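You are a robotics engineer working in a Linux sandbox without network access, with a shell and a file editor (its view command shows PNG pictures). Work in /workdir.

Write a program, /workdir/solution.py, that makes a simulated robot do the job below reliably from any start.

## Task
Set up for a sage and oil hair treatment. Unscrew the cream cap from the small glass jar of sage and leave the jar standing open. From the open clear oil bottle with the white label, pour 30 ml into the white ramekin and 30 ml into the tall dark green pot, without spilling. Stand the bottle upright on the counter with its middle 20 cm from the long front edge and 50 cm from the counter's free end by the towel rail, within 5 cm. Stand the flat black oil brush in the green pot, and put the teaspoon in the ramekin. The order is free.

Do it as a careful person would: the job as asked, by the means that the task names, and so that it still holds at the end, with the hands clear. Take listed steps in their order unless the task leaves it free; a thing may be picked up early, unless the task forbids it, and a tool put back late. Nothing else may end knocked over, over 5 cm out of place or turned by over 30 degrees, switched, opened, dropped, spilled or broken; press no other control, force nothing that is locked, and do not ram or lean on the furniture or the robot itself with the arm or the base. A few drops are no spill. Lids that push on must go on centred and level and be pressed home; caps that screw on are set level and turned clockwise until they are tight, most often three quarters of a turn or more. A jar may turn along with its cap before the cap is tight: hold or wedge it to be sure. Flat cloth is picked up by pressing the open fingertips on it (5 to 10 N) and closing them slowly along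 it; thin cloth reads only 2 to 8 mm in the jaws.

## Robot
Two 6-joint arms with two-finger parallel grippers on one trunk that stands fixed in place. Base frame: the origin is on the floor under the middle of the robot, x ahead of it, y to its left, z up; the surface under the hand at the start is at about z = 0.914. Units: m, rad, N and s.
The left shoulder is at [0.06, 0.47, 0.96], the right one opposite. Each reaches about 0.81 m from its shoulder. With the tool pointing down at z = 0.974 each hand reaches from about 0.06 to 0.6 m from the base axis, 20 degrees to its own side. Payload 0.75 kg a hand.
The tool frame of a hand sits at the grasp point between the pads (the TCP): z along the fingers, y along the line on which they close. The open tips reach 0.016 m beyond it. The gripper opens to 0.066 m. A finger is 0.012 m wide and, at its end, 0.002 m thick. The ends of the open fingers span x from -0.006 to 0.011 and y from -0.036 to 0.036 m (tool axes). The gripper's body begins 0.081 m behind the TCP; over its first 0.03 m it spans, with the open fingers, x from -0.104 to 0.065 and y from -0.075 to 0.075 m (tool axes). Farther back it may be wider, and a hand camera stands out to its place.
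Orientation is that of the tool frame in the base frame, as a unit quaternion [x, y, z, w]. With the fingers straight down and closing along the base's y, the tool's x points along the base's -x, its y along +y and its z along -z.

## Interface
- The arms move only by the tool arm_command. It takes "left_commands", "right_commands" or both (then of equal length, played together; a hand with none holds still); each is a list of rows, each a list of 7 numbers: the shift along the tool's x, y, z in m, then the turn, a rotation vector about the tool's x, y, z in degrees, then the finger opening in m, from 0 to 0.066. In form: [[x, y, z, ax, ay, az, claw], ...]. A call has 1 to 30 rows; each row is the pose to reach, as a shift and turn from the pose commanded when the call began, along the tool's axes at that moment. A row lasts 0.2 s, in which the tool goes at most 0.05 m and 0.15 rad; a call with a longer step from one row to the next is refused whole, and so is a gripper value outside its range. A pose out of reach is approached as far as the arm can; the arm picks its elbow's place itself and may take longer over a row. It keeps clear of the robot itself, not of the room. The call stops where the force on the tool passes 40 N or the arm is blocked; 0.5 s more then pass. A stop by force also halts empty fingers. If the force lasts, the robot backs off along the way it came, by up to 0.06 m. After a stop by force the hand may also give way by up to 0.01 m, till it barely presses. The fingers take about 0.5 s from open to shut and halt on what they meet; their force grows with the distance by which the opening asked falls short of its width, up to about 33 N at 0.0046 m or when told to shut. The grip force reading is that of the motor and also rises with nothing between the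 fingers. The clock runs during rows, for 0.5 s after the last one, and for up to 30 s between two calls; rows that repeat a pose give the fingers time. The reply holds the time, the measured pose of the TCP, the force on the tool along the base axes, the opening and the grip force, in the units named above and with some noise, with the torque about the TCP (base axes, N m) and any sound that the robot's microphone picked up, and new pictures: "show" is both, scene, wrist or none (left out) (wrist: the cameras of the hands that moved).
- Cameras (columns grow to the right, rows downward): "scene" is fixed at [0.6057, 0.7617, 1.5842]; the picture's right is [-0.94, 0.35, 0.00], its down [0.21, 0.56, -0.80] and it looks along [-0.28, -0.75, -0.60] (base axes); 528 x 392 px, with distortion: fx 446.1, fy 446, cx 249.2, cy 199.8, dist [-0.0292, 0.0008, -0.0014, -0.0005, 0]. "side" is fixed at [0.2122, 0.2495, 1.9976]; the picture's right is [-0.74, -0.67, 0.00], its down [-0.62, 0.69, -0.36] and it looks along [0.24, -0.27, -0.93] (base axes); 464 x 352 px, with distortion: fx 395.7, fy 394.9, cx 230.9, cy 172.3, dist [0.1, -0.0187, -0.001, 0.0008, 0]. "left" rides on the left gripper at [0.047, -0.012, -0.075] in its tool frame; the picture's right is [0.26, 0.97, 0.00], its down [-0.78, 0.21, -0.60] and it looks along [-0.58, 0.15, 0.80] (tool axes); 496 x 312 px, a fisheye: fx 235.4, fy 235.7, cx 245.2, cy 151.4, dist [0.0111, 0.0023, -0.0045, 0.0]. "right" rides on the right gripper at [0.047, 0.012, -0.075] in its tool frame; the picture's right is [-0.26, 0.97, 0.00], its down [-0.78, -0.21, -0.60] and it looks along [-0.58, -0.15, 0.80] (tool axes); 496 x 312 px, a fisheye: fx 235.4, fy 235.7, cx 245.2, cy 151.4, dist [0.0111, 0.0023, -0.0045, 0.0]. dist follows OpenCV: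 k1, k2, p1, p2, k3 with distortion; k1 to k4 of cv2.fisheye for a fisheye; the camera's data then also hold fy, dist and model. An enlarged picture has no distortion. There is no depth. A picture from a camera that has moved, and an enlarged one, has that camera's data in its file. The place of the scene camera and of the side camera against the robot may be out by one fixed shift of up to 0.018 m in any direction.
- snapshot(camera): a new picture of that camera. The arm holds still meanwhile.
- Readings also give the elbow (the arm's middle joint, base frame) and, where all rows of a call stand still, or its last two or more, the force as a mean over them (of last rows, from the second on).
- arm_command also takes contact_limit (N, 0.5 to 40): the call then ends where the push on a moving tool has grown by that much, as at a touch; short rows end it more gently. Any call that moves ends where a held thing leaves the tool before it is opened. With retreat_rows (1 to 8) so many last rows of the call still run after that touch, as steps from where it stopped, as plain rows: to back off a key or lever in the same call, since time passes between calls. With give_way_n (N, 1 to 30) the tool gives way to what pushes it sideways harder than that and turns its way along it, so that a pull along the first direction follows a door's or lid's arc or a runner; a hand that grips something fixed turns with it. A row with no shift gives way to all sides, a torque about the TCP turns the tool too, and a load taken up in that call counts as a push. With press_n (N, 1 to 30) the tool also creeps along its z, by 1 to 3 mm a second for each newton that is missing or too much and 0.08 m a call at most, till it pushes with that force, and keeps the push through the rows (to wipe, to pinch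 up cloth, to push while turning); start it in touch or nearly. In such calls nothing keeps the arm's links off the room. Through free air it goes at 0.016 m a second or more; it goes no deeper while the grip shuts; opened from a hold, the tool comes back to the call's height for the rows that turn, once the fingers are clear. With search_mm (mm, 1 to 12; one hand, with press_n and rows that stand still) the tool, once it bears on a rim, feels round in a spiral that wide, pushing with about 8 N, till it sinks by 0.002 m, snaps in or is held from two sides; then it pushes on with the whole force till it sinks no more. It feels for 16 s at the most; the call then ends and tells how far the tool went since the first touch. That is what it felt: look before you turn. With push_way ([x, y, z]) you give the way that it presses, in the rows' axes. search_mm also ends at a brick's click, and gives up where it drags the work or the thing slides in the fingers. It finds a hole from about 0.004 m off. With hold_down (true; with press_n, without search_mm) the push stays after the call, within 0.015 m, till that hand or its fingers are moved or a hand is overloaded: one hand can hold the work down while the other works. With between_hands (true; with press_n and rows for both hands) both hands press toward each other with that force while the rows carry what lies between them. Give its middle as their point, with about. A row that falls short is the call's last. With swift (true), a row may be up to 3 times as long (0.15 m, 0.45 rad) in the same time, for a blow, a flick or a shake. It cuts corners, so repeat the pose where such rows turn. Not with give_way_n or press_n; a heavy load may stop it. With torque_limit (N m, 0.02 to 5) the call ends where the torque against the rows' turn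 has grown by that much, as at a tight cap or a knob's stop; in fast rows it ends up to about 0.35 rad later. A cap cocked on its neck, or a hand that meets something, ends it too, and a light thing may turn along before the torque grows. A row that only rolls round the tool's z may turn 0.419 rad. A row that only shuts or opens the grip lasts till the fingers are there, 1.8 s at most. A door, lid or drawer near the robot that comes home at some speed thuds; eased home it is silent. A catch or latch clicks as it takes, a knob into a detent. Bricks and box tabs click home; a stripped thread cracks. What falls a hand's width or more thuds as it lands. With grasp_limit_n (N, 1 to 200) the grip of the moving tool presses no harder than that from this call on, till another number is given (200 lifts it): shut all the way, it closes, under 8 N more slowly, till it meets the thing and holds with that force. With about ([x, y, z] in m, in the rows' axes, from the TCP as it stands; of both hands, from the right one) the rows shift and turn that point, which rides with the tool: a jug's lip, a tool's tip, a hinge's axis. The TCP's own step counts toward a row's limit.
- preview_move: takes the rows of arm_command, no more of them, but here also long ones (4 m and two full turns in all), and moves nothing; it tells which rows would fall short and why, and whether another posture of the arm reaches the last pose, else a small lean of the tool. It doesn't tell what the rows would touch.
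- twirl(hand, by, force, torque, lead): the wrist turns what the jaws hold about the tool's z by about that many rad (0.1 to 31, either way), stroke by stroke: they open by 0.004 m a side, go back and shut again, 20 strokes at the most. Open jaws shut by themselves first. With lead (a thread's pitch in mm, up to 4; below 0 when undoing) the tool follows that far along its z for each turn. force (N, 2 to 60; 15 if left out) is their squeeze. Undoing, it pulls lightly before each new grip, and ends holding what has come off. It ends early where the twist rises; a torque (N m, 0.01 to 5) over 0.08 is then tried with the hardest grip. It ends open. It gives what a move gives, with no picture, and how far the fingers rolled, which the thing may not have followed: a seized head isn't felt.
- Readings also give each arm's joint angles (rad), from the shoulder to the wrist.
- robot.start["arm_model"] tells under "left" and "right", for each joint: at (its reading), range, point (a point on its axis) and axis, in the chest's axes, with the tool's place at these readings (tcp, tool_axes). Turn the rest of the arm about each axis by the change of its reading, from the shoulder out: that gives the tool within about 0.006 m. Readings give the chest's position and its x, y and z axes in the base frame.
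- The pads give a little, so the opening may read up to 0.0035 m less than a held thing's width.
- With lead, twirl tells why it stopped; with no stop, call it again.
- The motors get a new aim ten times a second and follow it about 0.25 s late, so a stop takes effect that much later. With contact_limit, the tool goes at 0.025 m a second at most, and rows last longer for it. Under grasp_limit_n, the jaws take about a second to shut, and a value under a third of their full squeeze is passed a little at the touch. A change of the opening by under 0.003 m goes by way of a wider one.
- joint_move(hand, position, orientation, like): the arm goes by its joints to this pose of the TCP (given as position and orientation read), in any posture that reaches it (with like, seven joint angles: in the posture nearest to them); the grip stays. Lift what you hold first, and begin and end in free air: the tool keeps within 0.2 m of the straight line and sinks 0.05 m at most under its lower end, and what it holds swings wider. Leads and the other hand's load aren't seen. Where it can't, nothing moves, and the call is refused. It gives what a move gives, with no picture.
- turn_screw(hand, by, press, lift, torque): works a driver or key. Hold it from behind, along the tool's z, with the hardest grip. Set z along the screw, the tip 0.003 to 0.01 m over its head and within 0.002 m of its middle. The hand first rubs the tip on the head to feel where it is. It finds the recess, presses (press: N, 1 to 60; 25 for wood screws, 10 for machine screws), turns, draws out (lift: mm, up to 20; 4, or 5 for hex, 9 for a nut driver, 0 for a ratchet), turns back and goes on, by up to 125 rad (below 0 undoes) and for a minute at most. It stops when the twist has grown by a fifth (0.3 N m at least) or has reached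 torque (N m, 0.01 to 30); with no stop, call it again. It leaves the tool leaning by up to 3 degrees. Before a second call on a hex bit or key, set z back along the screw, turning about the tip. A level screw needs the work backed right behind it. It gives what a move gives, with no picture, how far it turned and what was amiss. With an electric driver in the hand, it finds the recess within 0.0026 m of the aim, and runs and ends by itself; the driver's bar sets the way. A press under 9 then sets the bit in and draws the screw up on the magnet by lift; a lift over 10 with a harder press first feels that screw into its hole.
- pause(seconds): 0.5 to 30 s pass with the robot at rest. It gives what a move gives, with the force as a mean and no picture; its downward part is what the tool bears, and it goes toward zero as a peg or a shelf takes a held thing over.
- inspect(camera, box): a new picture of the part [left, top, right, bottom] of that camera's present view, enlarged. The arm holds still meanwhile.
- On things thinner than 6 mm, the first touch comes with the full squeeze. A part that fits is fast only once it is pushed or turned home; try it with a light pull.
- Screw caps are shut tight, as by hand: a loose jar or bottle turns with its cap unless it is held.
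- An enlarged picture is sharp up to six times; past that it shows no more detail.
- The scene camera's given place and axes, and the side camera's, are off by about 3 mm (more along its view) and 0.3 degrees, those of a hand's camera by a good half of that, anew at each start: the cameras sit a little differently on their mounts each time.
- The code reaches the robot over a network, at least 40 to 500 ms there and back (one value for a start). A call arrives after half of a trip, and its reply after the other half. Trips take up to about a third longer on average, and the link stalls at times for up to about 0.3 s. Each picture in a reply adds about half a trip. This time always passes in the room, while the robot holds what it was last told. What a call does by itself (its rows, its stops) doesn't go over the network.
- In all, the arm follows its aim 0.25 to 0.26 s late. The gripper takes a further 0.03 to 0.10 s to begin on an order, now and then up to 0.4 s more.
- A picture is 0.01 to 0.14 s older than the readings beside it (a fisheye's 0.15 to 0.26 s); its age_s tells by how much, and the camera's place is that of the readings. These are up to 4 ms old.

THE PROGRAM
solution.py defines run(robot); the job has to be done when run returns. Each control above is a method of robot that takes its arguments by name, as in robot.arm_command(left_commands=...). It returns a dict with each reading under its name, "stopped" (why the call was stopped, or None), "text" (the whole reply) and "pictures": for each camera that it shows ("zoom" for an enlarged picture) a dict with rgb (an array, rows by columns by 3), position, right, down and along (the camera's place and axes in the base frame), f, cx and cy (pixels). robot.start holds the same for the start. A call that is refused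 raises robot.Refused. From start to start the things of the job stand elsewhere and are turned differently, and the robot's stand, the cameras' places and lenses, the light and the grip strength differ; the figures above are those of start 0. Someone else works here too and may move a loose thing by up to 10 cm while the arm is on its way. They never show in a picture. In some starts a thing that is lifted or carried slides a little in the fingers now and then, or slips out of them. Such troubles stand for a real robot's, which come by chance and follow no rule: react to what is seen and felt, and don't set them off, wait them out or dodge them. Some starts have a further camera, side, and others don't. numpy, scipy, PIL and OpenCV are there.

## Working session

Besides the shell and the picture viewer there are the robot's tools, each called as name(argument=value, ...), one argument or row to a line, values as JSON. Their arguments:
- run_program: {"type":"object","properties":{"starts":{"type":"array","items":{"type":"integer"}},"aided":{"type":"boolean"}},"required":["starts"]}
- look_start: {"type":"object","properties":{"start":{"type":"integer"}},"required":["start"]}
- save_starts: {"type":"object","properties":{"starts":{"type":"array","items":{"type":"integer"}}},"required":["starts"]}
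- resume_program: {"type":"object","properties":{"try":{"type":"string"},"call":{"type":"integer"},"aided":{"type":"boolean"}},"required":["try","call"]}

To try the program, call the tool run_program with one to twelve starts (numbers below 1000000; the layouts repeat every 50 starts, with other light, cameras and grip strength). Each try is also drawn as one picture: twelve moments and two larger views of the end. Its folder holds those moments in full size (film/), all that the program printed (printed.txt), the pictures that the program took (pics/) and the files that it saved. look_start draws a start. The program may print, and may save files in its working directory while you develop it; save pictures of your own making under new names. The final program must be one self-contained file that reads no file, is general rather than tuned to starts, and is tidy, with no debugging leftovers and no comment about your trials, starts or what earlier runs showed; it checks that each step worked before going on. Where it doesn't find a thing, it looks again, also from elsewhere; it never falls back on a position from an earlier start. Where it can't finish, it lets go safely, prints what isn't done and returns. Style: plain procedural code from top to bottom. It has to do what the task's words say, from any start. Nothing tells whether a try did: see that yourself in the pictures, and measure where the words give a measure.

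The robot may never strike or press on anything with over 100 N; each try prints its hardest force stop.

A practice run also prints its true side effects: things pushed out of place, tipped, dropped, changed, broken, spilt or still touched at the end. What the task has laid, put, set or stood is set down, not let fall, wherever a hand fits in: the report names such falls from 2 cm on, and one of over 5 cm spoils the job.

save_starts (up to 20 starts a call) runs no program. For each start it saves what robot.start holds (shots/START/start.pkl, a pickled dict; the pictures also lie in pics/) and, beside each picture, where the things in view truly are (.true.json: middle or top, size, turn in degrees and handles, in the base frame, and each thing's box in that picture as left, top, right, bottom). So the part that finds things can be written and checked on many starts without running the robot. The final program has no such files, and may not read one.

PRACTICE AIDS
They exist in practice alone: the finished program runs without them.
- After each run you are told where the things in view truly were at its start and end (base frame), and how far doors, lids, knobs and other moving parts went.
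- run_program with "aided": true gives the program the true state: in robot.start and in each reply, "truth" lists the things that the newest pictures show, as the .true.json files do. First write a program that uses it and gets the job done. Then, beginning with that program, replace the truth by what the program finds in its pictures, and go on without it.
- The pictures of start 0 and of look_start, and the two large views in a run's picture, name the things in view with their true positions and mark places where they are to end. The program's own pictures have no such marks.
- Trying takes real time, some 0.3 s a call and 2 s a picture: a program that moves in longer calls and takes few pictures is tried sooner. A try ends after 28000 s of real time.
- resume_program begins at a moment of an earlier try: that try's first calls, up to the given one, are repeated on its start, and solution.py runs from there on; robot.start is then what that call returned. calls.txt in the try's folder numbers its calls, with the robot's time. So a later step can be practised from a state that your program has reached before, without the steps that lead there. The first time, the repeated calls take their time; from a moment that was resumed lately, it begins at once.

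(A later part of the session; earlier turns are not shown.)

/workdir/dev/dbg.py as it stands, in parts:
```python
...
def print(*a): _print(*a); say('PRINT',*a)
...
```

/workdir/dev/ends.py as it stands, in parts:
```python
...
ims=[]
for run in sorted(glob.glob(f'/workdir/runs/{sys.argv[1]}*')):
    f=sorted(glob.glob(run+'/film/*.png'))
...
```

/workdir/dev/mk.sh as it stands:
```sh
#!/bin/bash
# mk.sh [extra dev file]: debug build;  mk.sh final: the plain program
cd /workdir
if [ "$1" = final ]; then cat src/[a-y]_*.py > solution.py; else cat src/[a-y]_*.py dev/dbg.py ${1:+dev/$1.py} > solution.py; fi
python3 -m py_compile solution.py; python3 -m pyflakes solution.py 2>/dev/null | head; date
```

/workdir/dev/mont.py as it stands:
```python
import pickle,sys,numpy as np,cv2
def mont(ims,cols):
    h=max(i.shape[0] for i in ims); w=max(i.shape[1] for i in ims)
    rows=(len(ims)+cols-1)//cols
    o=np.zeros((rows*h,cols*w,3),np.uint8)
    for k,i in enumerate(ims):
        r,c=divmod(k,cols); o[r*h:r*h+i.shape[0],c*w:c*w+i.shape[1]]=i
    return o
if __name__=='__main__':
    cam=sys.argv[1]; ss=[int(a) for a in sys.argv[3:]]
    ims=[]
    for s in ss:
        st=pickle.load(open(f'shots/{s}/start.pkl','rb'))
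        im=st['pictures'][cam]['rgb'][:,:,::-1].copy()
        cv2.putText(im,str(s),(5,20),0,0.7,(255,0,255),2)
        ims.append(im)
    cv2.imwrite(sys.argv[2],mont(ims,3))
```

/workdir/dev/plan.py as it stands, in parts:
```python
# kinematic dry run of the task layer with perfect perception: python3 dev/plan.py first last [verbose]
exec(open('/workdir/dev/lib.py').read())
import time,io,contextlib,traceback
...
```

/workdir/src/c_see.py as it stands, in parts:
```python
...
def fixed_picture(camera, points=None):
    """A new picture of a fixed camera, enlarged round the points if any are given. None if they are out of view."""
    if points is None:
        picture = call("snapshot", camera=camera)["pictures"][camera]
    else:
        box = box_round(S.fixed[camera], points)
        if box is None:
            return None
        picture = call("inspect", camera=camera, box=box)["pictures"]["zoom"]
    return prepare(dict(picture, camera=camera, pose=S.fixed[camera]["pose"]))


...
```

View /workdir/v/a.png

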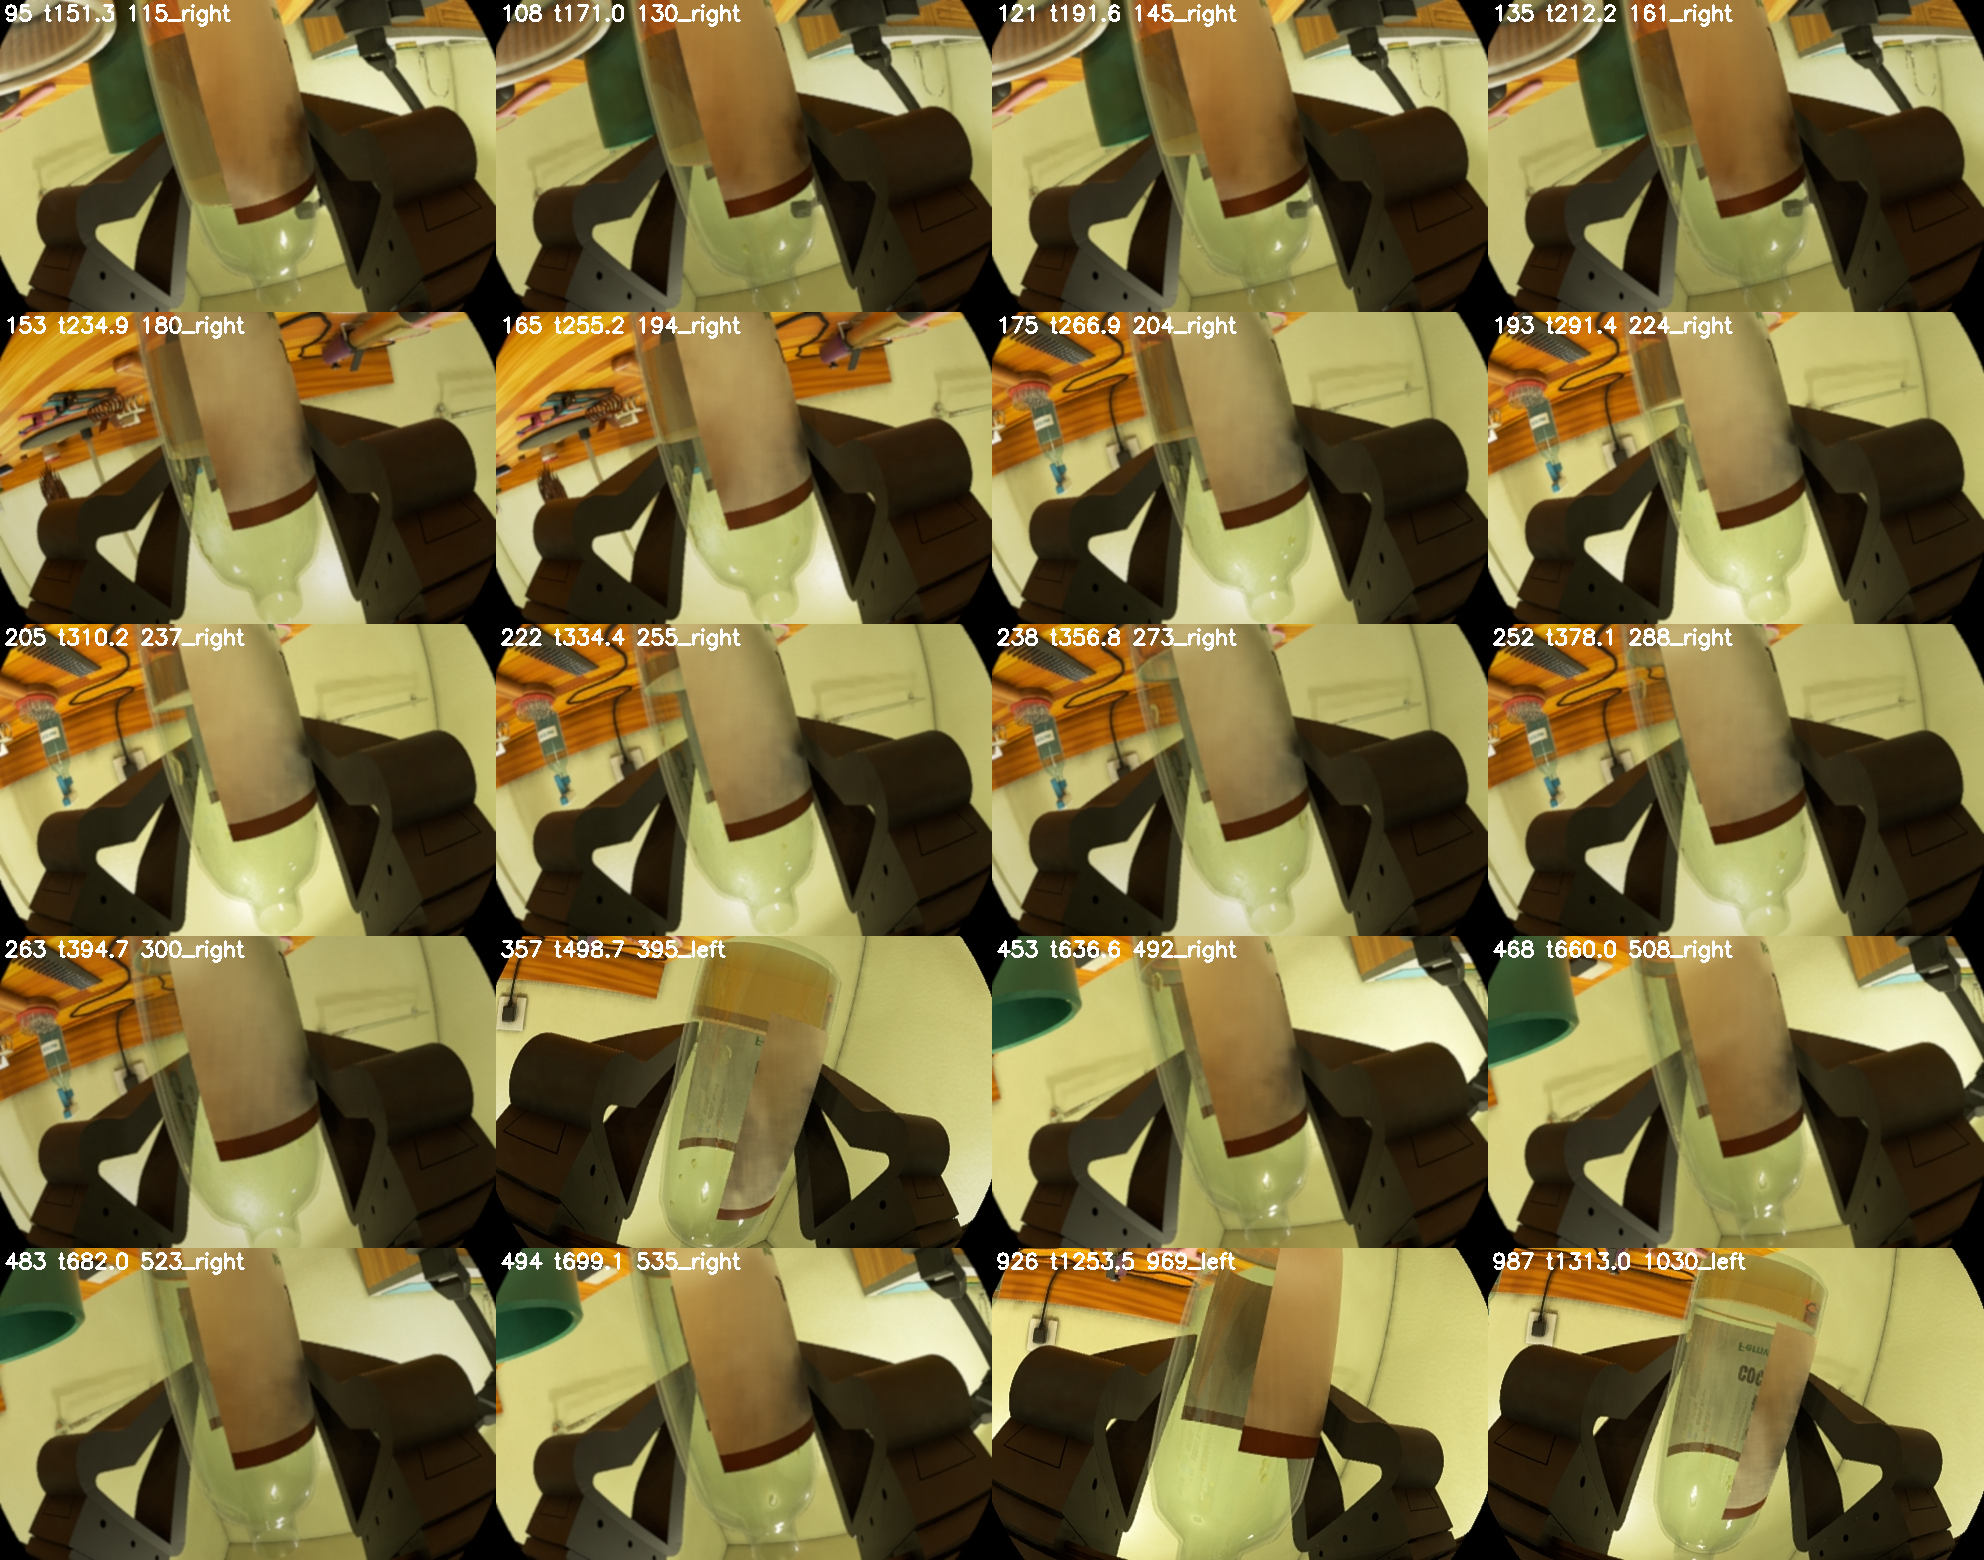

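```bash
cd /workdir && cat > dev/gauges.py <<'EOF'
# gauges.py prefix [from to]: the gauge pictures of plain runs, one row for each run
import glob,cv2,sys,numpy as np,os
sys.path.insert(0,'/workdir/dev')
from mont import mont
def gauges(run):
    calls=[l.split() for l in open(run+'/calls.txt')]
    shots=[int(c[0]) for c in calls if c[3] in('snapshot','inspect')]
    files=sorted([f for f in glob.glob(run+'/pics/*.png') if not os.path.basename(f).startswith('000')],key=lambda f:int(os.path.basename(f).split('_')[0]))
    F=dict(zip(shots,files))
    return [(int(calls[i+1][0]),F[int(calls[i+1][0])]) for i,c in enumerate(calls[:-1]) if c[3]=='pause' and calls[i+1][3]=='snapshot']
if __name__=='__main__':
    runs=sorted(glob.glob(f'/workdir/runs/{sys.argv[1]}*'))
    if len(sys.argv)>2: runs=runs[int(sys.argv[2]):int(sys.argv[3])]
    rows=[]
    for run in runs:
        g=gauges(run); print(run[-3:],len(g)); ims=[]
        for n,f in g[:12]:
            im=cv2.imread(f); h,w=im.shape[:2]; im=im[:int(.85*h),w//2-(110 if 'right' in f else 75):][:,:170].copy()
            im=cv2.resize(im,(165,260)); cv2.putText(im,f'{run[-3:]}:{n}',(2,252),0,.55,(255,0,255),2); ims.append(im)
        rows+=ims+[np.zeros((260,165,3),np.uint8)]*(12-len(ims))
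    cv2.imwrite('/workdir/v/a.png',mont(rows,12))
EOF
python3 dev/gauges.py 030 0 5; cp v/a.png v/b.png; python3 dev/gauges.py 030 6 12
```

```text
604 11
607 8
608 9
609 8
611 10
617 8
618 8
619 8
620 10
621 8
622 9
```

View /workdir/v/b.png

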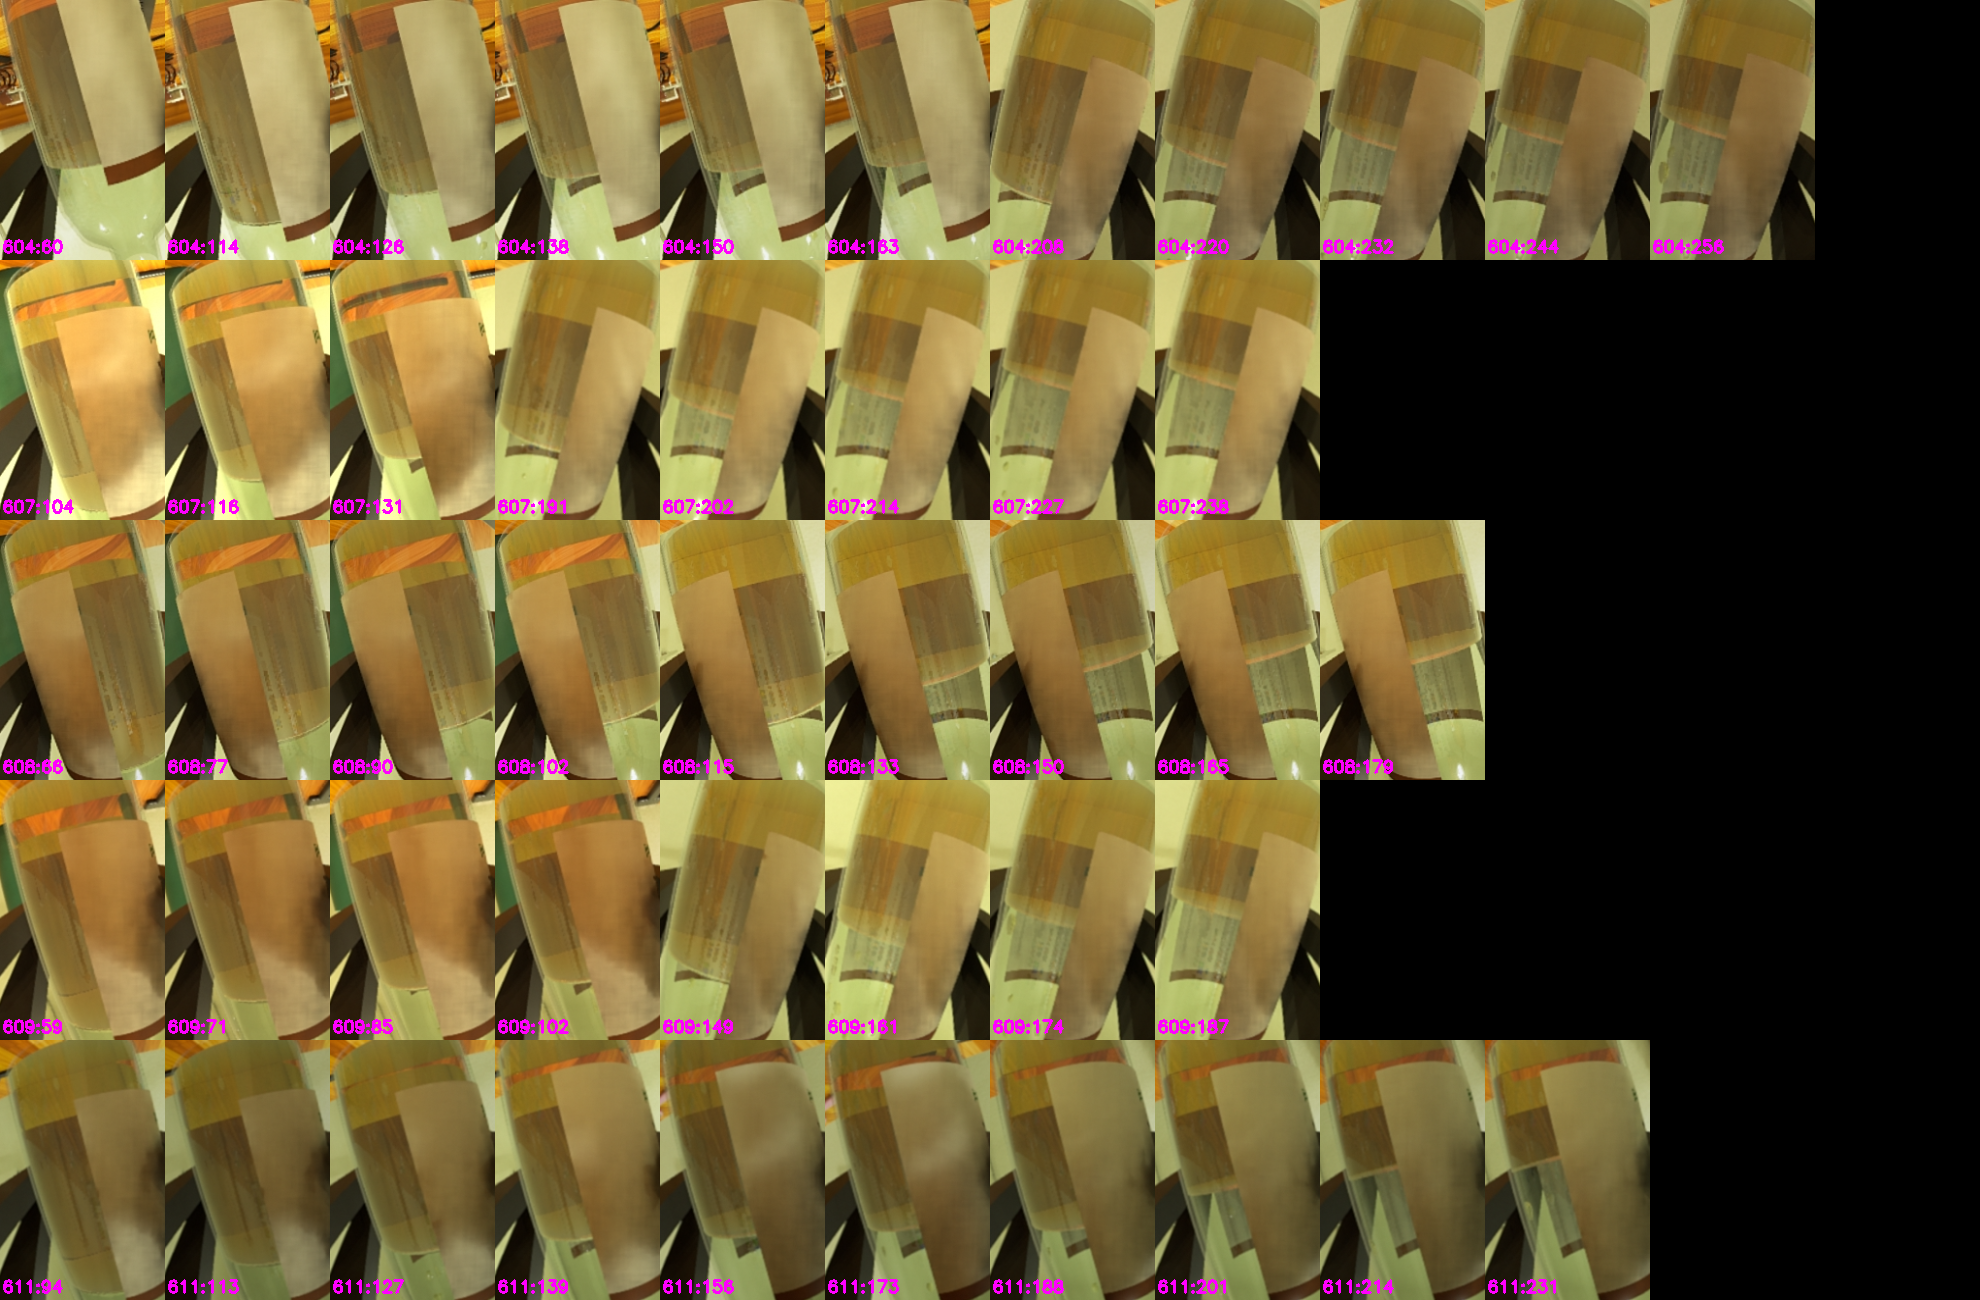

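View /workdir/v/a.png

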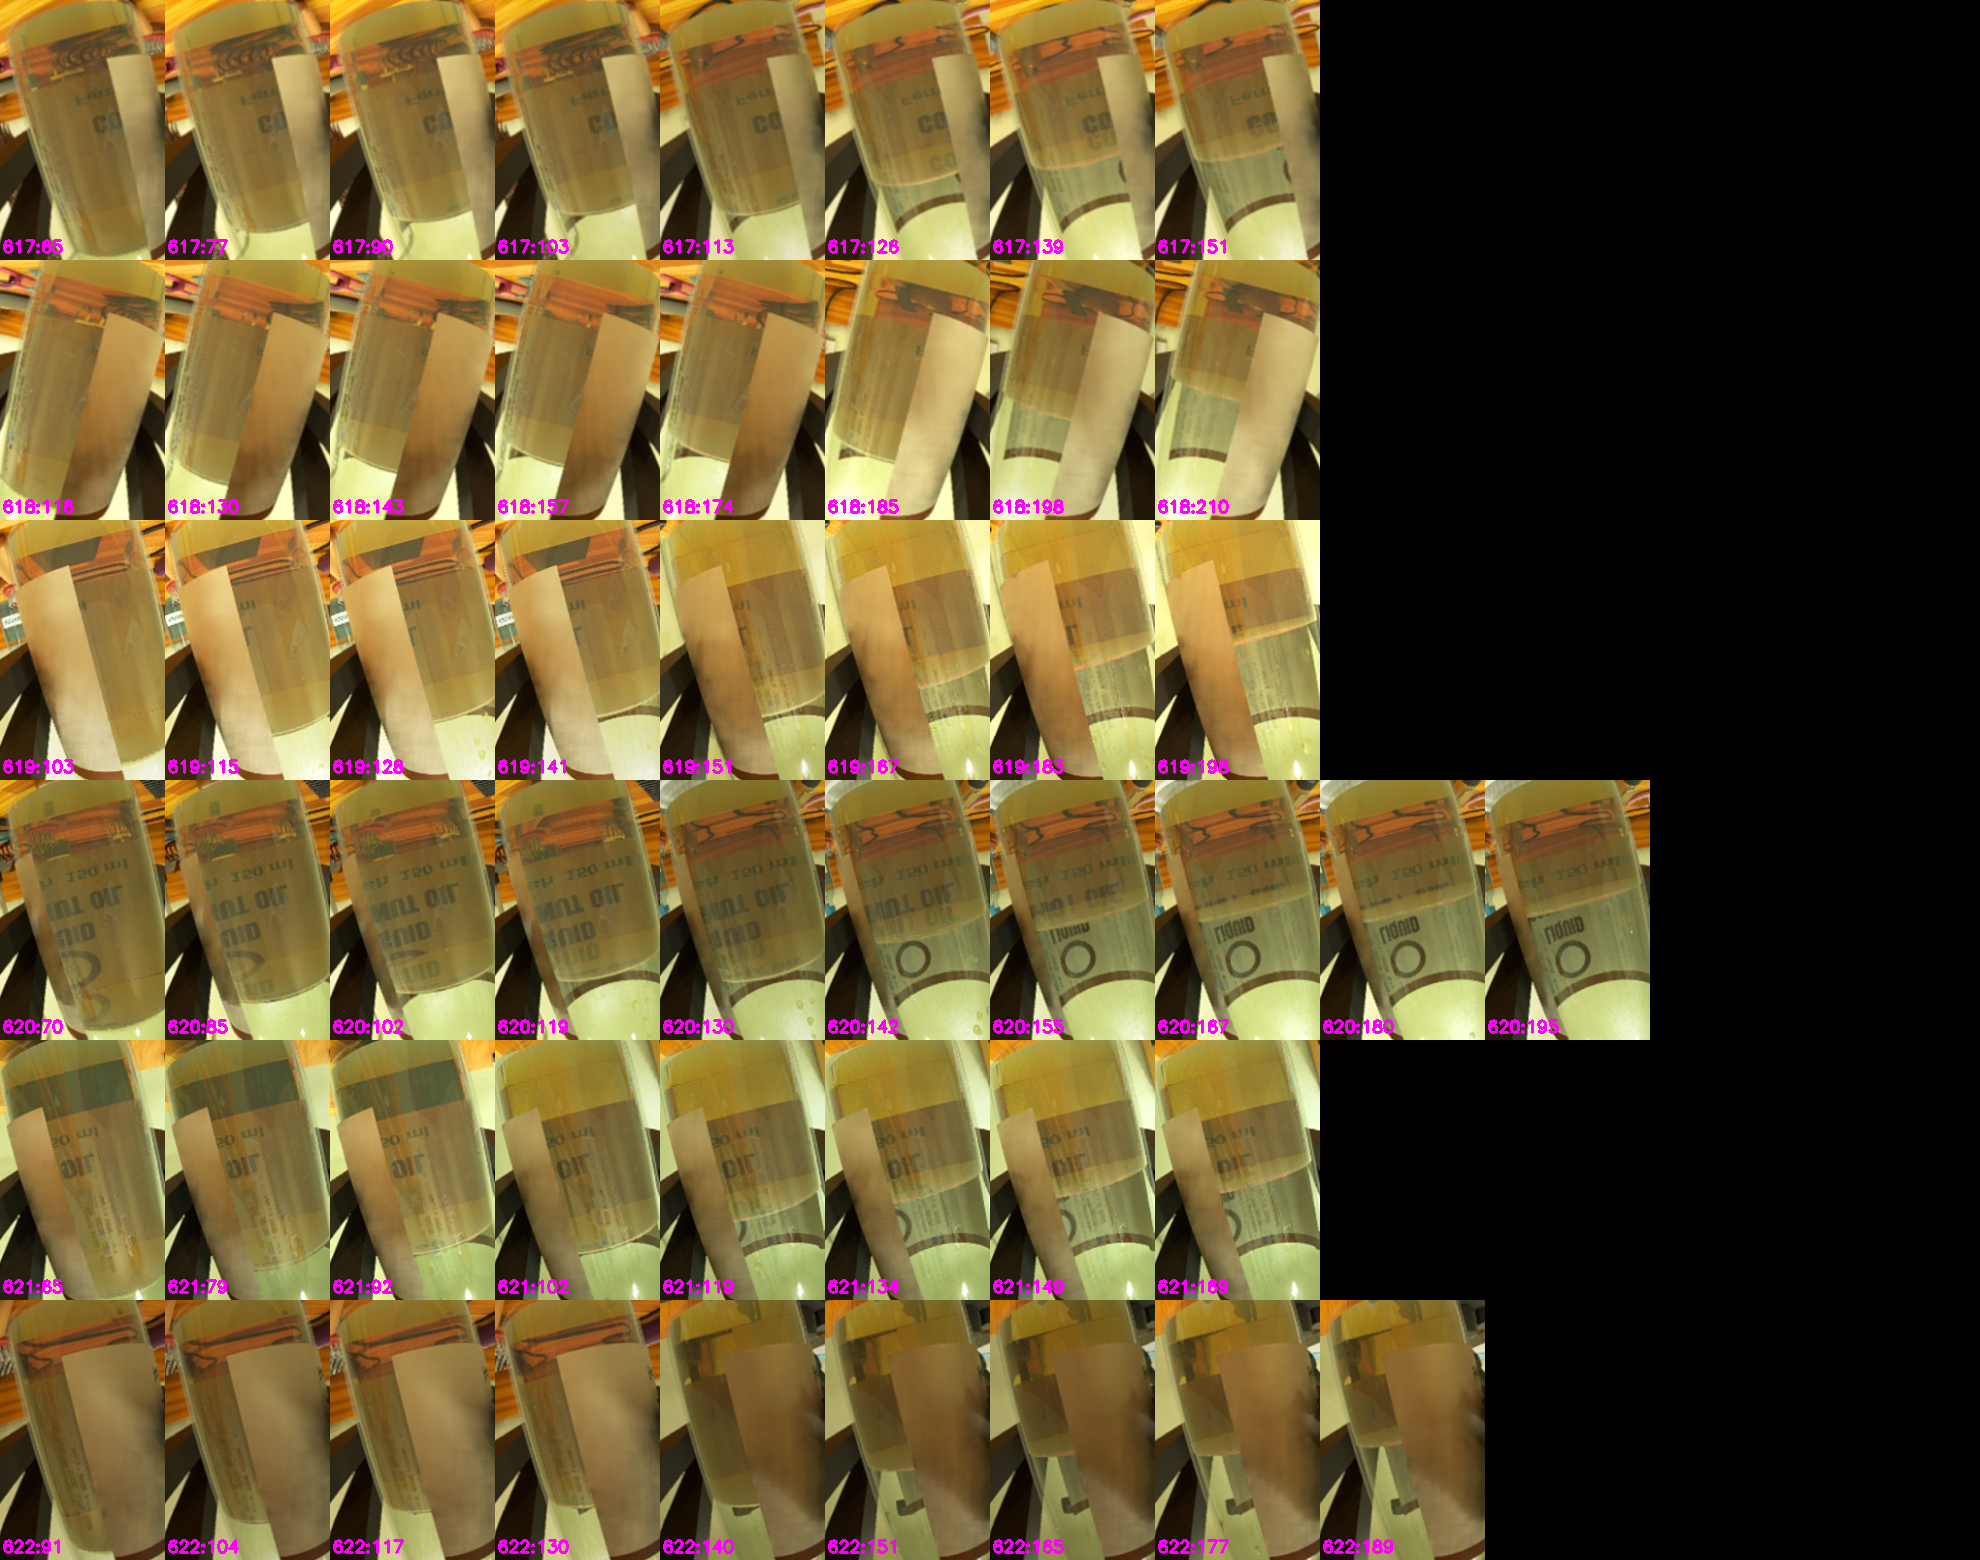

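```bash
cd /workdir && cat > dev/side.py <<'EOF'
NO_SIDE=lambda robot: False
_a2=attempt
def attempt(text,step,*a,**kw):
    if any('PRINT While trying to pour 30 ml into the pot' in t for t in TXT): return False
    if 'into the pot' in text: kw['tries']=1
    return _a2(text,step,*a,**kw)
EOF
bash dev/mk.sh side
```

```text
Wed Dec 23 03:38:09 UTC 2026
```

run_program(
  starts=[616,604,609,619],
  aided=true,
)

```text
start 616: the program ran to its end; ended at 785 s after 579 calls; force stops 0; side effects: none; picture: runs/031_start616/film.png
truly, at the start (base frame, m): sage jar middle [0.531, -0.333, 0.961], turned 112.0 degrees; coconut oil bottle middle [0.482, -0.151, 0.984], turned -102.0 degrees; oil dish middle [0.547, -0.045, 0.937], turned -112.0 degrees; brush pot middle [0.472, 0.118, 0.964], turned 93.0 degrees; counter front top [0.435, -0.45, 0.914], turned -180.0 degrees; oil brush middle [0.554, 0.194, 0.918], turned 89.0 degrees; teaspoon middle [0.331, 0.056, 0.921], turned -88.0 degrees; spice jar lid middle [0.531, -0.333, 1.005], turned 112.0 degrees
truly, at the end (base frame, m): sage jar middle [0.534, -0.333, 0.961], turned 121.0 degrees; coconut oil bottle middle [0.502, -0.169, 0.984], turned 116.0 degrees; oil dish middle [0.547, -0.045, 0.937], turned -112.0 degrees; brush pot middle [0.472, 0.118, 0.964], turned 93.0 degrees; counter front top [0.435, -0.45, 0.914], turned -180.0 degrees; oil brush middle [0.477, 0.095, 1.013], turned 103.0 degrees; teaspoon middle [0.573, -0.023, 0.956], turned -138.0 degrees; spice jar lid middle [0.354, -0.262, 0.922], turned 88.0 degrees
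truly, parts that move: black clip lever turns from 0 (shut) to 34 (open) degrees: -0 at the start, -0 to -0 on the way, -0 at the end; pink clip lever turns from 0 (shut) to 34 (open) degrees: -0 at the start, -0 to -0 on the way, -0 at the end; teal clip lever turns from 0 (shut) to 34 (open) degrees: -0 at the start, -0 to -0 on the way, -0 at the end; brown claw clip wing turns from 0 (shut) to 58 (open) degrees: -0 at the start, -0 to -0 on the way, -0 at the end; curling iron clamp turns from 0 (shut) to 24 (open) degrees: -0 at the start, -0 to -0 on the way, -0 at the end; top end chest drawer slides from 0 (shut) to 455 (open) mm: 0 at the start, 0 to 0 on the way, 0 at the end; second end chest drawer slides from 0 (shut) to 455 (open) mm: 0 at the start, 0 to 0 on the way, 0 at the end; curling iron dial turns from 0 (shut) to 240 (open) degrees: 0 at the start, 0 to 0 on the way, 0 at the end
Poured, by the level in the bottle: 28.6 ml into the ramekin, 32.3 ml into the pot.
All done.

start 604: the program ran to its end; ended at 731 s after 543 calls; force stops 1, the hardest at 40 N; side effects: none; picture: runs/031_start604/film.png
truly, at the start (base frame, m): sage jar middle [0.377, -0.299, 0.961], turned -143.0 degrees; coconut oil bottle middle [0.455, -0.175, 0.984], turned 130.0 degrees; oil dish middle [0.432, 0.026, 0.937], turned 87.0 degrees; brush pot middle [0.462, 0.188, 0.964], turned 85.0 degrees; counter front top [0.385, -0.4, 0.914], turned -180.0 degrees; oil brush middle [0.327, 0.282, 0.918], turned 1.0 degrees; teaspoon middle [0.302, -0.07, 0.921], turned 141.0 degrees; spice jar lid middle [0.377, -0.299, 1.005], turned -143.0 degrees; hair lock middle [0.71, -0.461, 1.213]; hair lock middle [0.71, -0.472, 1.214];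 hair lock middle [0.71, -0.45, 1.213]; hair lock middle [0.71, -0.439, 1.208]; hair lock middle [0.71, -0.483, 1.218]; hair lock middle [0.71, -0.493, 1.222]; hair lock middle [0.71, -0.428, 1.212]; hair lock middle [0.71, -0.417, 1.217]
truly, at the end (base frame, m): sage jar middle [0.376, -0.299, 0.961], turned -143.0 degrees; coconut oil bottle middle [0.447, -0.138, 0.984], turned 102.0 degrees; oil dish middle [0.43, 0.031, 0.937], turned 83.0 degrees; brush pot middle [0.462, 0.188, 0.964], turned 85.0 degrees; counter front top [0.385, -0.4, 0.914], turned -180.0 degrees; oil brush middle [0.464, 0.165, 1.013], turned 94.0 degrees; teaspoon middle [0.466, 0.035, 0.957], turned 179.0 degrees
truly, parts that move: pink clip lever turns from 0 (shut) to 34 (open) degrees: -0 at the start, -0 to -0 on the way, -0 at the end; black clip lever turns from 0 (shut) to 34 (open) degrees: -0 at the start, -0 to -0 on the way, -0 at the end; teal clip lever turns from 0 (shut) to 34 (open) degrees: -0 at the start, -0 to -0 on the way, -0 at the end; brown claw clip wing turns from 0 (shut) to 58 (open) degrees: -0 at the start, -0 to -0 on the way, -0 at the end; curling iron clamp turns from 0 (shut) to 24 (open) degrees: -0 at the start, -0 to -0 on the way, -0 at the end; curling iron dial turns from 0 (shut) to 240 (open) degrees: 0 at the start, 0 to 0 on the way, 0 at the end; top end chest drawer slides from 0 (shut) to 455 (open) mm: 0 at the start, 0 to 0 on the way, 0 at the end; second end chest drawer slides from 0 (shut) to 455 (open) mm: 0 at the start, 0 to 0 on the way, 0 at the end
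While trying to pour 30 ml into the ramekin: the oil's level does not show.
Poured, by the level in the bottle: 30.7 ml into the ramekin, 28.8 ml into the pot.
All done.

start 609: the program ran to its end; ended at 686 s after 467 calls; force stops 0; side effects: none; picture: runs/031_start609/film.png
truly, at the start (base frame, m): sage jar middle [0.529, -0.369, 0.961], turned -17.0 degrees; coconut oil bottle middle [0.499, -0.11, 0.984], turned -119.0 degrees; oil dish middle [0.566, 0.028, 0.937], turned -94.0 degrees; brush pot middle [0.557, 0.231, 0.964], turned 81.0 degrees; counter front top [0.435, -0.45, 0.914], turned -180.0 degrees; oil brush middle [0.38, 0.214, 0.918], turned 90.0 degrees; teaspoon middle [0.369, -0.029, 0.921], turned -174.0 degrees; spice jar lid middle [0.529, -0.369, 1.005], turned -17.0 degrees
truly, at the end (base frame, m): sage jar middle [0.529, -0.368, 0.961], turned -17.0 degrees; coconut oil bottle middle [0.492, -0.163, 0.984], turned 102.0 degrees; oil dish middle [0.566, 0.028, 0.937], turned -94.0 degrees; brush pot middle [0.557, 0.231, 0.964], turned 81.0 degrees; counter front top [0.435, -0.45, 0.914], turned -180.0 degrees; oil brush middle [0.558, 0.208, 1.013], turned 94.0 degrees; teaspoon middle [0.582, 0.004, 0.955], turned 121.0 degrees
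truly, parts that move: black clip lever turns from 0 (shut) to 34 (open) degrees: -0 at the start, -0 to -0 on the way, -0 at the end; pink clip lever turns from 0 (shut) to 34 (open) degrees: -0 at the start, -0 to -0 on the way, -0 at the end; teal clip lever turns from 0 (shut) to 34 (open) degrees: -0 at the start, -0 to -0 on the way, -0 at the end; brown claw clip wing turns from 0 (shut) to 58 (open) degrees: -0 at the start, -0 to -0 on the way, -0 at the end; curling iron clamp turns from 0 (shut) to 24 (open) degrees: -0 at the start, -0 to -0 on the way, -0 at the end; top end chest drawer slides from 0 (shut) to 455 (open) mm: 0 at the start, 0 to 0 on the way, 0 at the end; second end chest drawer slides from 0 (shut) to 455 (open) mm: 0 at the start, 0 to 0 on the way, 0 at the end; curling iron dial turns from 0 (shut) to 240 (open) degrees: 0 at the start, 0 to 0 on the way, 0 at the end
Poured, by the level in the bottle: 29.4 ml into the ramekin, 30.2 ml into the pot.
All done.

start 619: the program ran to its end; ended at 730 s after 478 calls; force stops 0; side effects: none; picture: runs/031_start619/film.png
truly, at the start (base frame, m): sage jar middle [0.477, -0.349, 0.961], turned -93.0 degrees; coconut oil bottle middle [0.495, -0.16, 0.984], turned -47.0 degrees; oil dish middle [0.488, -0.056, 0.937], turned -1.0 degrees; brush pot middle [0.524, 0.067, 0.964], turned 30.0 degrees; counter front top [0.435, -0.5, 0.914], turned 180.0 degrees; oil brush middle [0.489, 0.195, 0.918], turned 33.0 degrees; teaspoon middle [0.369, 0.081, 0.921], turned 3.0 degrees; spice jar lid middle [0.477, -0.349, 1.005], turned -93.0 degrees
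truly, at the end (base frame, m): sage jar middle [0.476, -0.35, 0.961], turned -93.0 degrees; coconut oil bottle middle [0.497, -0.221, 0.984], turned 34.0 degrees; oil dish middle [0.488, -0.056, 0.937], turned -1.0 degrees; brush pot middle [0.524, 0.067, 0.964], turned 30.0 degrees; counter front top [0.435, -0.5, 0.914], turned 180.0 degrees; oil brush middle [0.527, 0.044, 1.013], turned 97.0 degrees; teaspoon middle [0.462, -0.075, 0.956], turned 40.0 degrees; spice jar lid middle [0.356, -0.313, 0.922], turned -131.0 degrees
truly, parts that move: black clip lever turns from 0 (shut) to 34 (open) degrees: -0 at the start, -0 to -0 on the way, -0 at the end; pink clip lever turns from 0 (shut) to 34 (open) degrees: -0 at the start, -0 to -0 on the way, -0 at the end; teal clip lever turns from 0 (shut) to 34 (open) degrees: -0 at the start, -0 to -0 on the way, -0 at the end; brown claw clip wing turns from 0 (shut) to 58 (open) degrees: -0 at the start, -0 to -0 on the way, -0 at the end; curling iron clamp turns from 0 (shut) to 24 (open) degrees: -0 at the start, -0 to -0 on the way, -0 at the end; top end chest drawer slides from 0 (shut) to 455 (open) mm: 0 at the start, 0 to 0 on the way, 0 at the end; second end chest drawer slides from 0 (shut) to 455 (open) mm: 0 at the start, 0 to 0 on the way, 0 at the end; curling iron dial turns from 0 (shut) to 240 (open) degrees: 0 at the start, 0 to 0 on the way, 0 at the end
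Poured, by the level in the bottle: 30.1 ml into the ramekin, 28.9 ml into the pot.
All done.
```

```bash
cd /workdir; grep -v "  reg \|   fit \(ram\|pot\|jar\|spoon\|brush\)" runs/031_start604/trace.txt | cut -c1-230 | sed -n 1,75p
```

```text
[0 p-1 t0] ===== survey the counter
[36 p19 t73]    fit bottle [6, 7, 11] 0.738 1 d[0.2, 0.3, 0.0] r[0.0, 0.0, 0.0]
[36 p19 t73] survey ['scene', 'side'] 0.253 0.376 [ 0.003 -0.004] ['pot true[9, 0, 0] yaw-85 tilt0/0', 'ramekin true[9, 0, 0] yaw-87 tilt0/0', 'jar true[8, 0, 0] yaw143 tilt0/0', 'bottle true[8, 0, 0] yaw-130 tilt0/0', 'brush true
[36 p19 t73] ===== pour 30 ml into the ramekin
[40 p22 t83]    fit bottle [22] 0.969 1 d[2.9, 1.2, -1.2] r[0.0, 0.0, 0.7]
[40 p22 t83]    fit bottle [22] 0.971 1 d[0.3, 0.1, -0.1] r[0.0, 0.0, -0.0]
[40 p22 t83]    fit bottle [22] 0.971 1 d[0.2, 0.1, -0.0] r[0.0, 0.0, 0.0]
[40 p22 t83]    fit bottle [22] 0.971 1 d[0.0, 0.0, 0.0] r[0.0, 0.0, 0.1]
[40 p22 t83]    fit bottle [22] 0.961 1 d[2.1, 0.3, 1.0] r[0.0, 0.0, 1.5]
[40 p22 t83]    fit bottle [22] 0.964 1 d[0.3, 0.1, 0.1] r[0.0, 0.0, -0.1]
[40 p22 t83]    fit bottle [22] 0.967 1 d[3.0, 1.2, -4.0] r[0.0, 0.0, -0.1]
[40 p22 t83]    fit bottle [22] 0.971 1 d[0.3, 0.1, -0.2] r[0.0, 0.0, 0.2]
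[40 p22 t83] look_at bottle right d[-0.3, -1.4, 0.0] r[0.0, 0.0, 132.8] true[8, -1, 0] yaw3 tilt0/0
[40 p22 t83] reach right [[65, 18, 105, -75, 73, 118], [57, 20, 101, -78, 66, 115]]
[44 p23 t87]    fit bottle [23] 0.925 1 d[-2.8, -0.7, 4.1] r[0.0, 0.0, -0.3]
[44 p23 t87]    fit bottle [23] 0.928 1 d[0.0, 0.0, 0.0] r[0.0, 0.0, 0.0]
[44 p23 t87]    fit bottle [23] 0.937 1 d[-0.9, -0.1, 0.1] r[0.0, 0.0, 0.4]
[44 p23 t87]    fit bottle [23] 0.939 1 d[-0.1, 0.0, -0.0] r[0.0, 0.0, -0.1]
[44 p23 t87]    fit bottle [23] 0.802 1 d[-0.3, 0.8, 4.8] r[0.0, 0.0, 0.0]
[44 p23 t87]    fit bottle [23] 0.934 1 d[-3.2, -1.3, 2.2] r[0.0, 0.0, 0.0]
[44 p23 t87]    fit bottle [23] 0.931 1 d[-2.6, -0.6, 1.2] r[0.0, 0.0, 0.9]
[44 p23 t87]    fit bottle [23] 0.932 1 d[-0.1, -0.0, 0.0] r[0.0, 0.0, 0.3]
[44 p23 t87] look_at bottle right d[-0.2, 0.8, 0.0] r[0.0, 0.0, 1.1] true[7, -2, 0] yaw4 tilt0/0
[47 p23 t92]  glide right True [-1.   1.   1.6]
[48 p23 t93] fingers right 0 0.0434 z 0.0484 F [ -8.5 -11.3   2.9]
[51 p24 t96]    fit label 0.762 1.32 d[1.2, -0.5, 0.7] r[0.1, 0.0, 0.7]
[51 p24 t96]    fit bottle [24] 0.953 1 d[2.3, 0.3, 5.3] r[0.2, -0.3, -0.9]
[51 p24 t96]    fit bottle [24] 0.953 1 d[0.2, 0.1, -0.1] r[0.1, -0.2, 0.3]
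[51 p24 t96]    fit label 0.975 0.189 d[-0.3, -0.4, 0.0] r[0.0, 0.1, 0.9]
[51 p24 t96]    fit label 0.966 0.0806 d[0.2, 0.1, -0.0] r[0.1, -0.2, 0.0]
[51 p24 t96] in_hand right bottle d[2.1, 0.0, 5.2] r[0.3, -0.4, 0.3] gap 0.0434 true[7, -1, 5] yaw4 tilt1/0
[56 p27 t100]    fit label 0.254 0.217 d[-0.7, 0.3, 0.4] r[-0.0, 0.4, -0.7]
[56 p27 t100]    fit bottle [27] 0.524 1 d[-2.3, 0.4, -16.2] r[1.8, -2.4, 1.3]
[56 p27 t100]    fit bottle [27] 0.529 0.964 d[0.0, 0.0, 0.0] r[0.0, 0.0, 0.0]
[56 p27 t100]    fit label 0.317 0.481 d[-2.2, -0.8, 0.3] r[-1.7, 2.5, -1.4]
[56 p27 t100]    fit bottle [27] 0.553 0.833 d[1.7, -0.1, -0.7] r[1.0, -2.1, 3.5]
[56 p27 t100]    fit bottle [27] 0.543 0.824 d[0.0, 0.0, 0.0] r[0.0, 0.0, 0.0]
[56 p27 t100]    fit label 0.27 0.856 d[-0.3, 0.3, -1.3] r[-0.9, 2.1, -1.1]
[56 p27 t100]    fit bottle [27] 0.802 0.698 d[-4.8, -0.5, -2.5] r[0.2, 0.6, 1.0]
[56 p27 t100]    fit bottle [27] 0.819 0.691 d[-0.2, -0.1, 0.0] r[0.1, 0.1, 0.1]
[56 p27 t100]    fit label 0.478 2.89 d[5.6, 1.4, -1.3] r[0.1, -1.6, -0.5]
[56 p27 t100]    fit label 0.487 0.396 d[0.9, 0.6, -0.2] r[0.2, -0.4, -0.1]
[56 p27 t100] in_hand right bottle d[-0.0, 0.0, 0.0] r[0.0, -0.0, 0.0] gap 0.0449 true[2, 1, 46] yaw3 tilt0/4
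[58 p29 t100] check_place ramekin d[-0.4, 1.8, 0.0] r[0.0, 0.0, 0.0] true[9, 2, 0] yaw-87 tilt0/0
[58 p29 t100] reach right [[68, 25, 85, -73, 71, 104], [63, 32, 85, -89, 69, 22]]
[61 p30 t106]    fit label 0.267 0.299 d[0.5, 0.5, -0.5] r[0.0, 0.3, -0.1]
[61 p30 t106]    fit bottle [30] 0.511 1 d[-2.4, 0.1, -15.8] r[1.1, -2.0, 0.7]
[61 p30 t106]    fit bottle [30] 0.513 0.982 d[0.0, 0.0, 0.0] r[0.0, 0.0, 0.0]
[61 p30 t106]    fit label 0.344 0.757 d[-2.1, -0.3, 0.3] r[-1.0, 1.9, -1.0]
[61 p30 t106]    fit bottle [30] 0.547 0.833 d[-5.0, -1.1, 2.1] r[0.0, 1.3, 0.9]
[61 p30 t106]    fit bottle [30] 0.542 0.855 d[0.0, 0.0, 0.0] r[0.0, 0.0, 0.0]
[61 p30 t106]    fit label 0.254 1.37 d[4.4, 1.4, -1.9] r[0.1, -1.6, -0.0]
[61 p30 t106]    fit bottle [30] 0.81 0.698 d[-4.8, -0.4, -2.3] r[0.0, 0.9, 1.1]
[61 p30 t106]    fit bottle [30] 0.829 0.691 d[-0.0, 0.0, 0.0] r[0.1, -0.1, 0.3]
[61 p30 t106]    fit label 0.491 2.83 d[5.1, 1.2, -1.2] r[0.2, -1.6, -0.6]
[61 p30 t106]    fit label 0.513 0.266 d[0.8, 0.6, -0.2] r[0.2, -0.3, -0.2]
[61 p30 t106] in_hand right bottle d[-0.0, 0.0, 0.0] r[0.0, -0.0, 0.0] gap 0.0449 true[3, 1, 45] yaw3 tilt0/4
[61 p30 t106] LEVEL None 0.0632 0.0938 window 61.3
[61 p30 t106] PRINT While trying to pour 30 ml into the ramekin: the oil's level does not show.
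[64 p31 t110]    fit label 0.277 0.272 d[-1.4, 0.3, 0.8] r[-0.1, 0.6, -1.5]
[64 p31 t110]    fit bottle [31] 0.511 1 d[-2.2, -0.2, -16.0] r[1.4, -2.5, 1.5]
[64 p31 t110]    fit bottle [31] 0.535 0.958 d[0.2, 0.2, -0.2] r[0.1, -0.1, -0.3]
[64 p31 t110]    fit label 0.341 0.597 d[-3.0, -0.7, 0.4] r[-1.5, 2.9, -1.4]
[64 p31 t110]    fit bottle [31] 0.545 0.833 d[-0.1, 0.4, 3.1] r[1.8, -3.9, 1.9]
[64 p31 t110]    fit bottle [31] 0.538 0.879 d[0.0, 0.2, 0.5] r[0.1, -0.2, -0.6]
[64 p31 t110]    fit label 0.326 0.467 d[-4.6, -0.8, 0.5] r[-2.0, 4.5, -1.7]
[64 p31 t110]    fit bottle [31] 0.812 0.698 d[-2.1, 0.4, -3.0] r[0.9, -1.1, 1.4]
[64 p31 t110]    fit bottle [31] 0.834 0.685 d[-0.4, -0.1, 0.1] r[-0.0, 0.4, -0.0]
[64 p31 t110]    fit label 0.49 1.64 d[2.6, 0.5, -0.7] r[-0.5, -0.0, -1.0]
[64 p31 t110]    fit label 0.511 0.496 d[1.0, 0.6, -0.2] r[0.2, -0.4, -0.1]
[64 p31 t110] in_hand right bottle d[-0.0, 0.0, 0.0] r[0.0, -0.0, 0.0] gap 0.0449 true[3, 1, 46] yaw3 tilt0/4
[74 p34 t118]    fit label 0.333 1.33 d[0.2, -0.4, -1.0] r[0.1, -0.5, 5.1]
[74 p34 t118]    fit bottle [34] 0.616 1 d[3.8, 1.5, -12.9] r[0.4, -1.7, 1.8]
[74 p34 t118]    fit bottle [34] 0.627 0.976 d[-0.1, -0.0, -0.1] r[-0.1, 0.1, 0.3]
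[74 p34 t118]    fit label 0.444 0.386 d[-1.0, -0.5, -0.2] r[-0.3, 1.7, 1.3]
```

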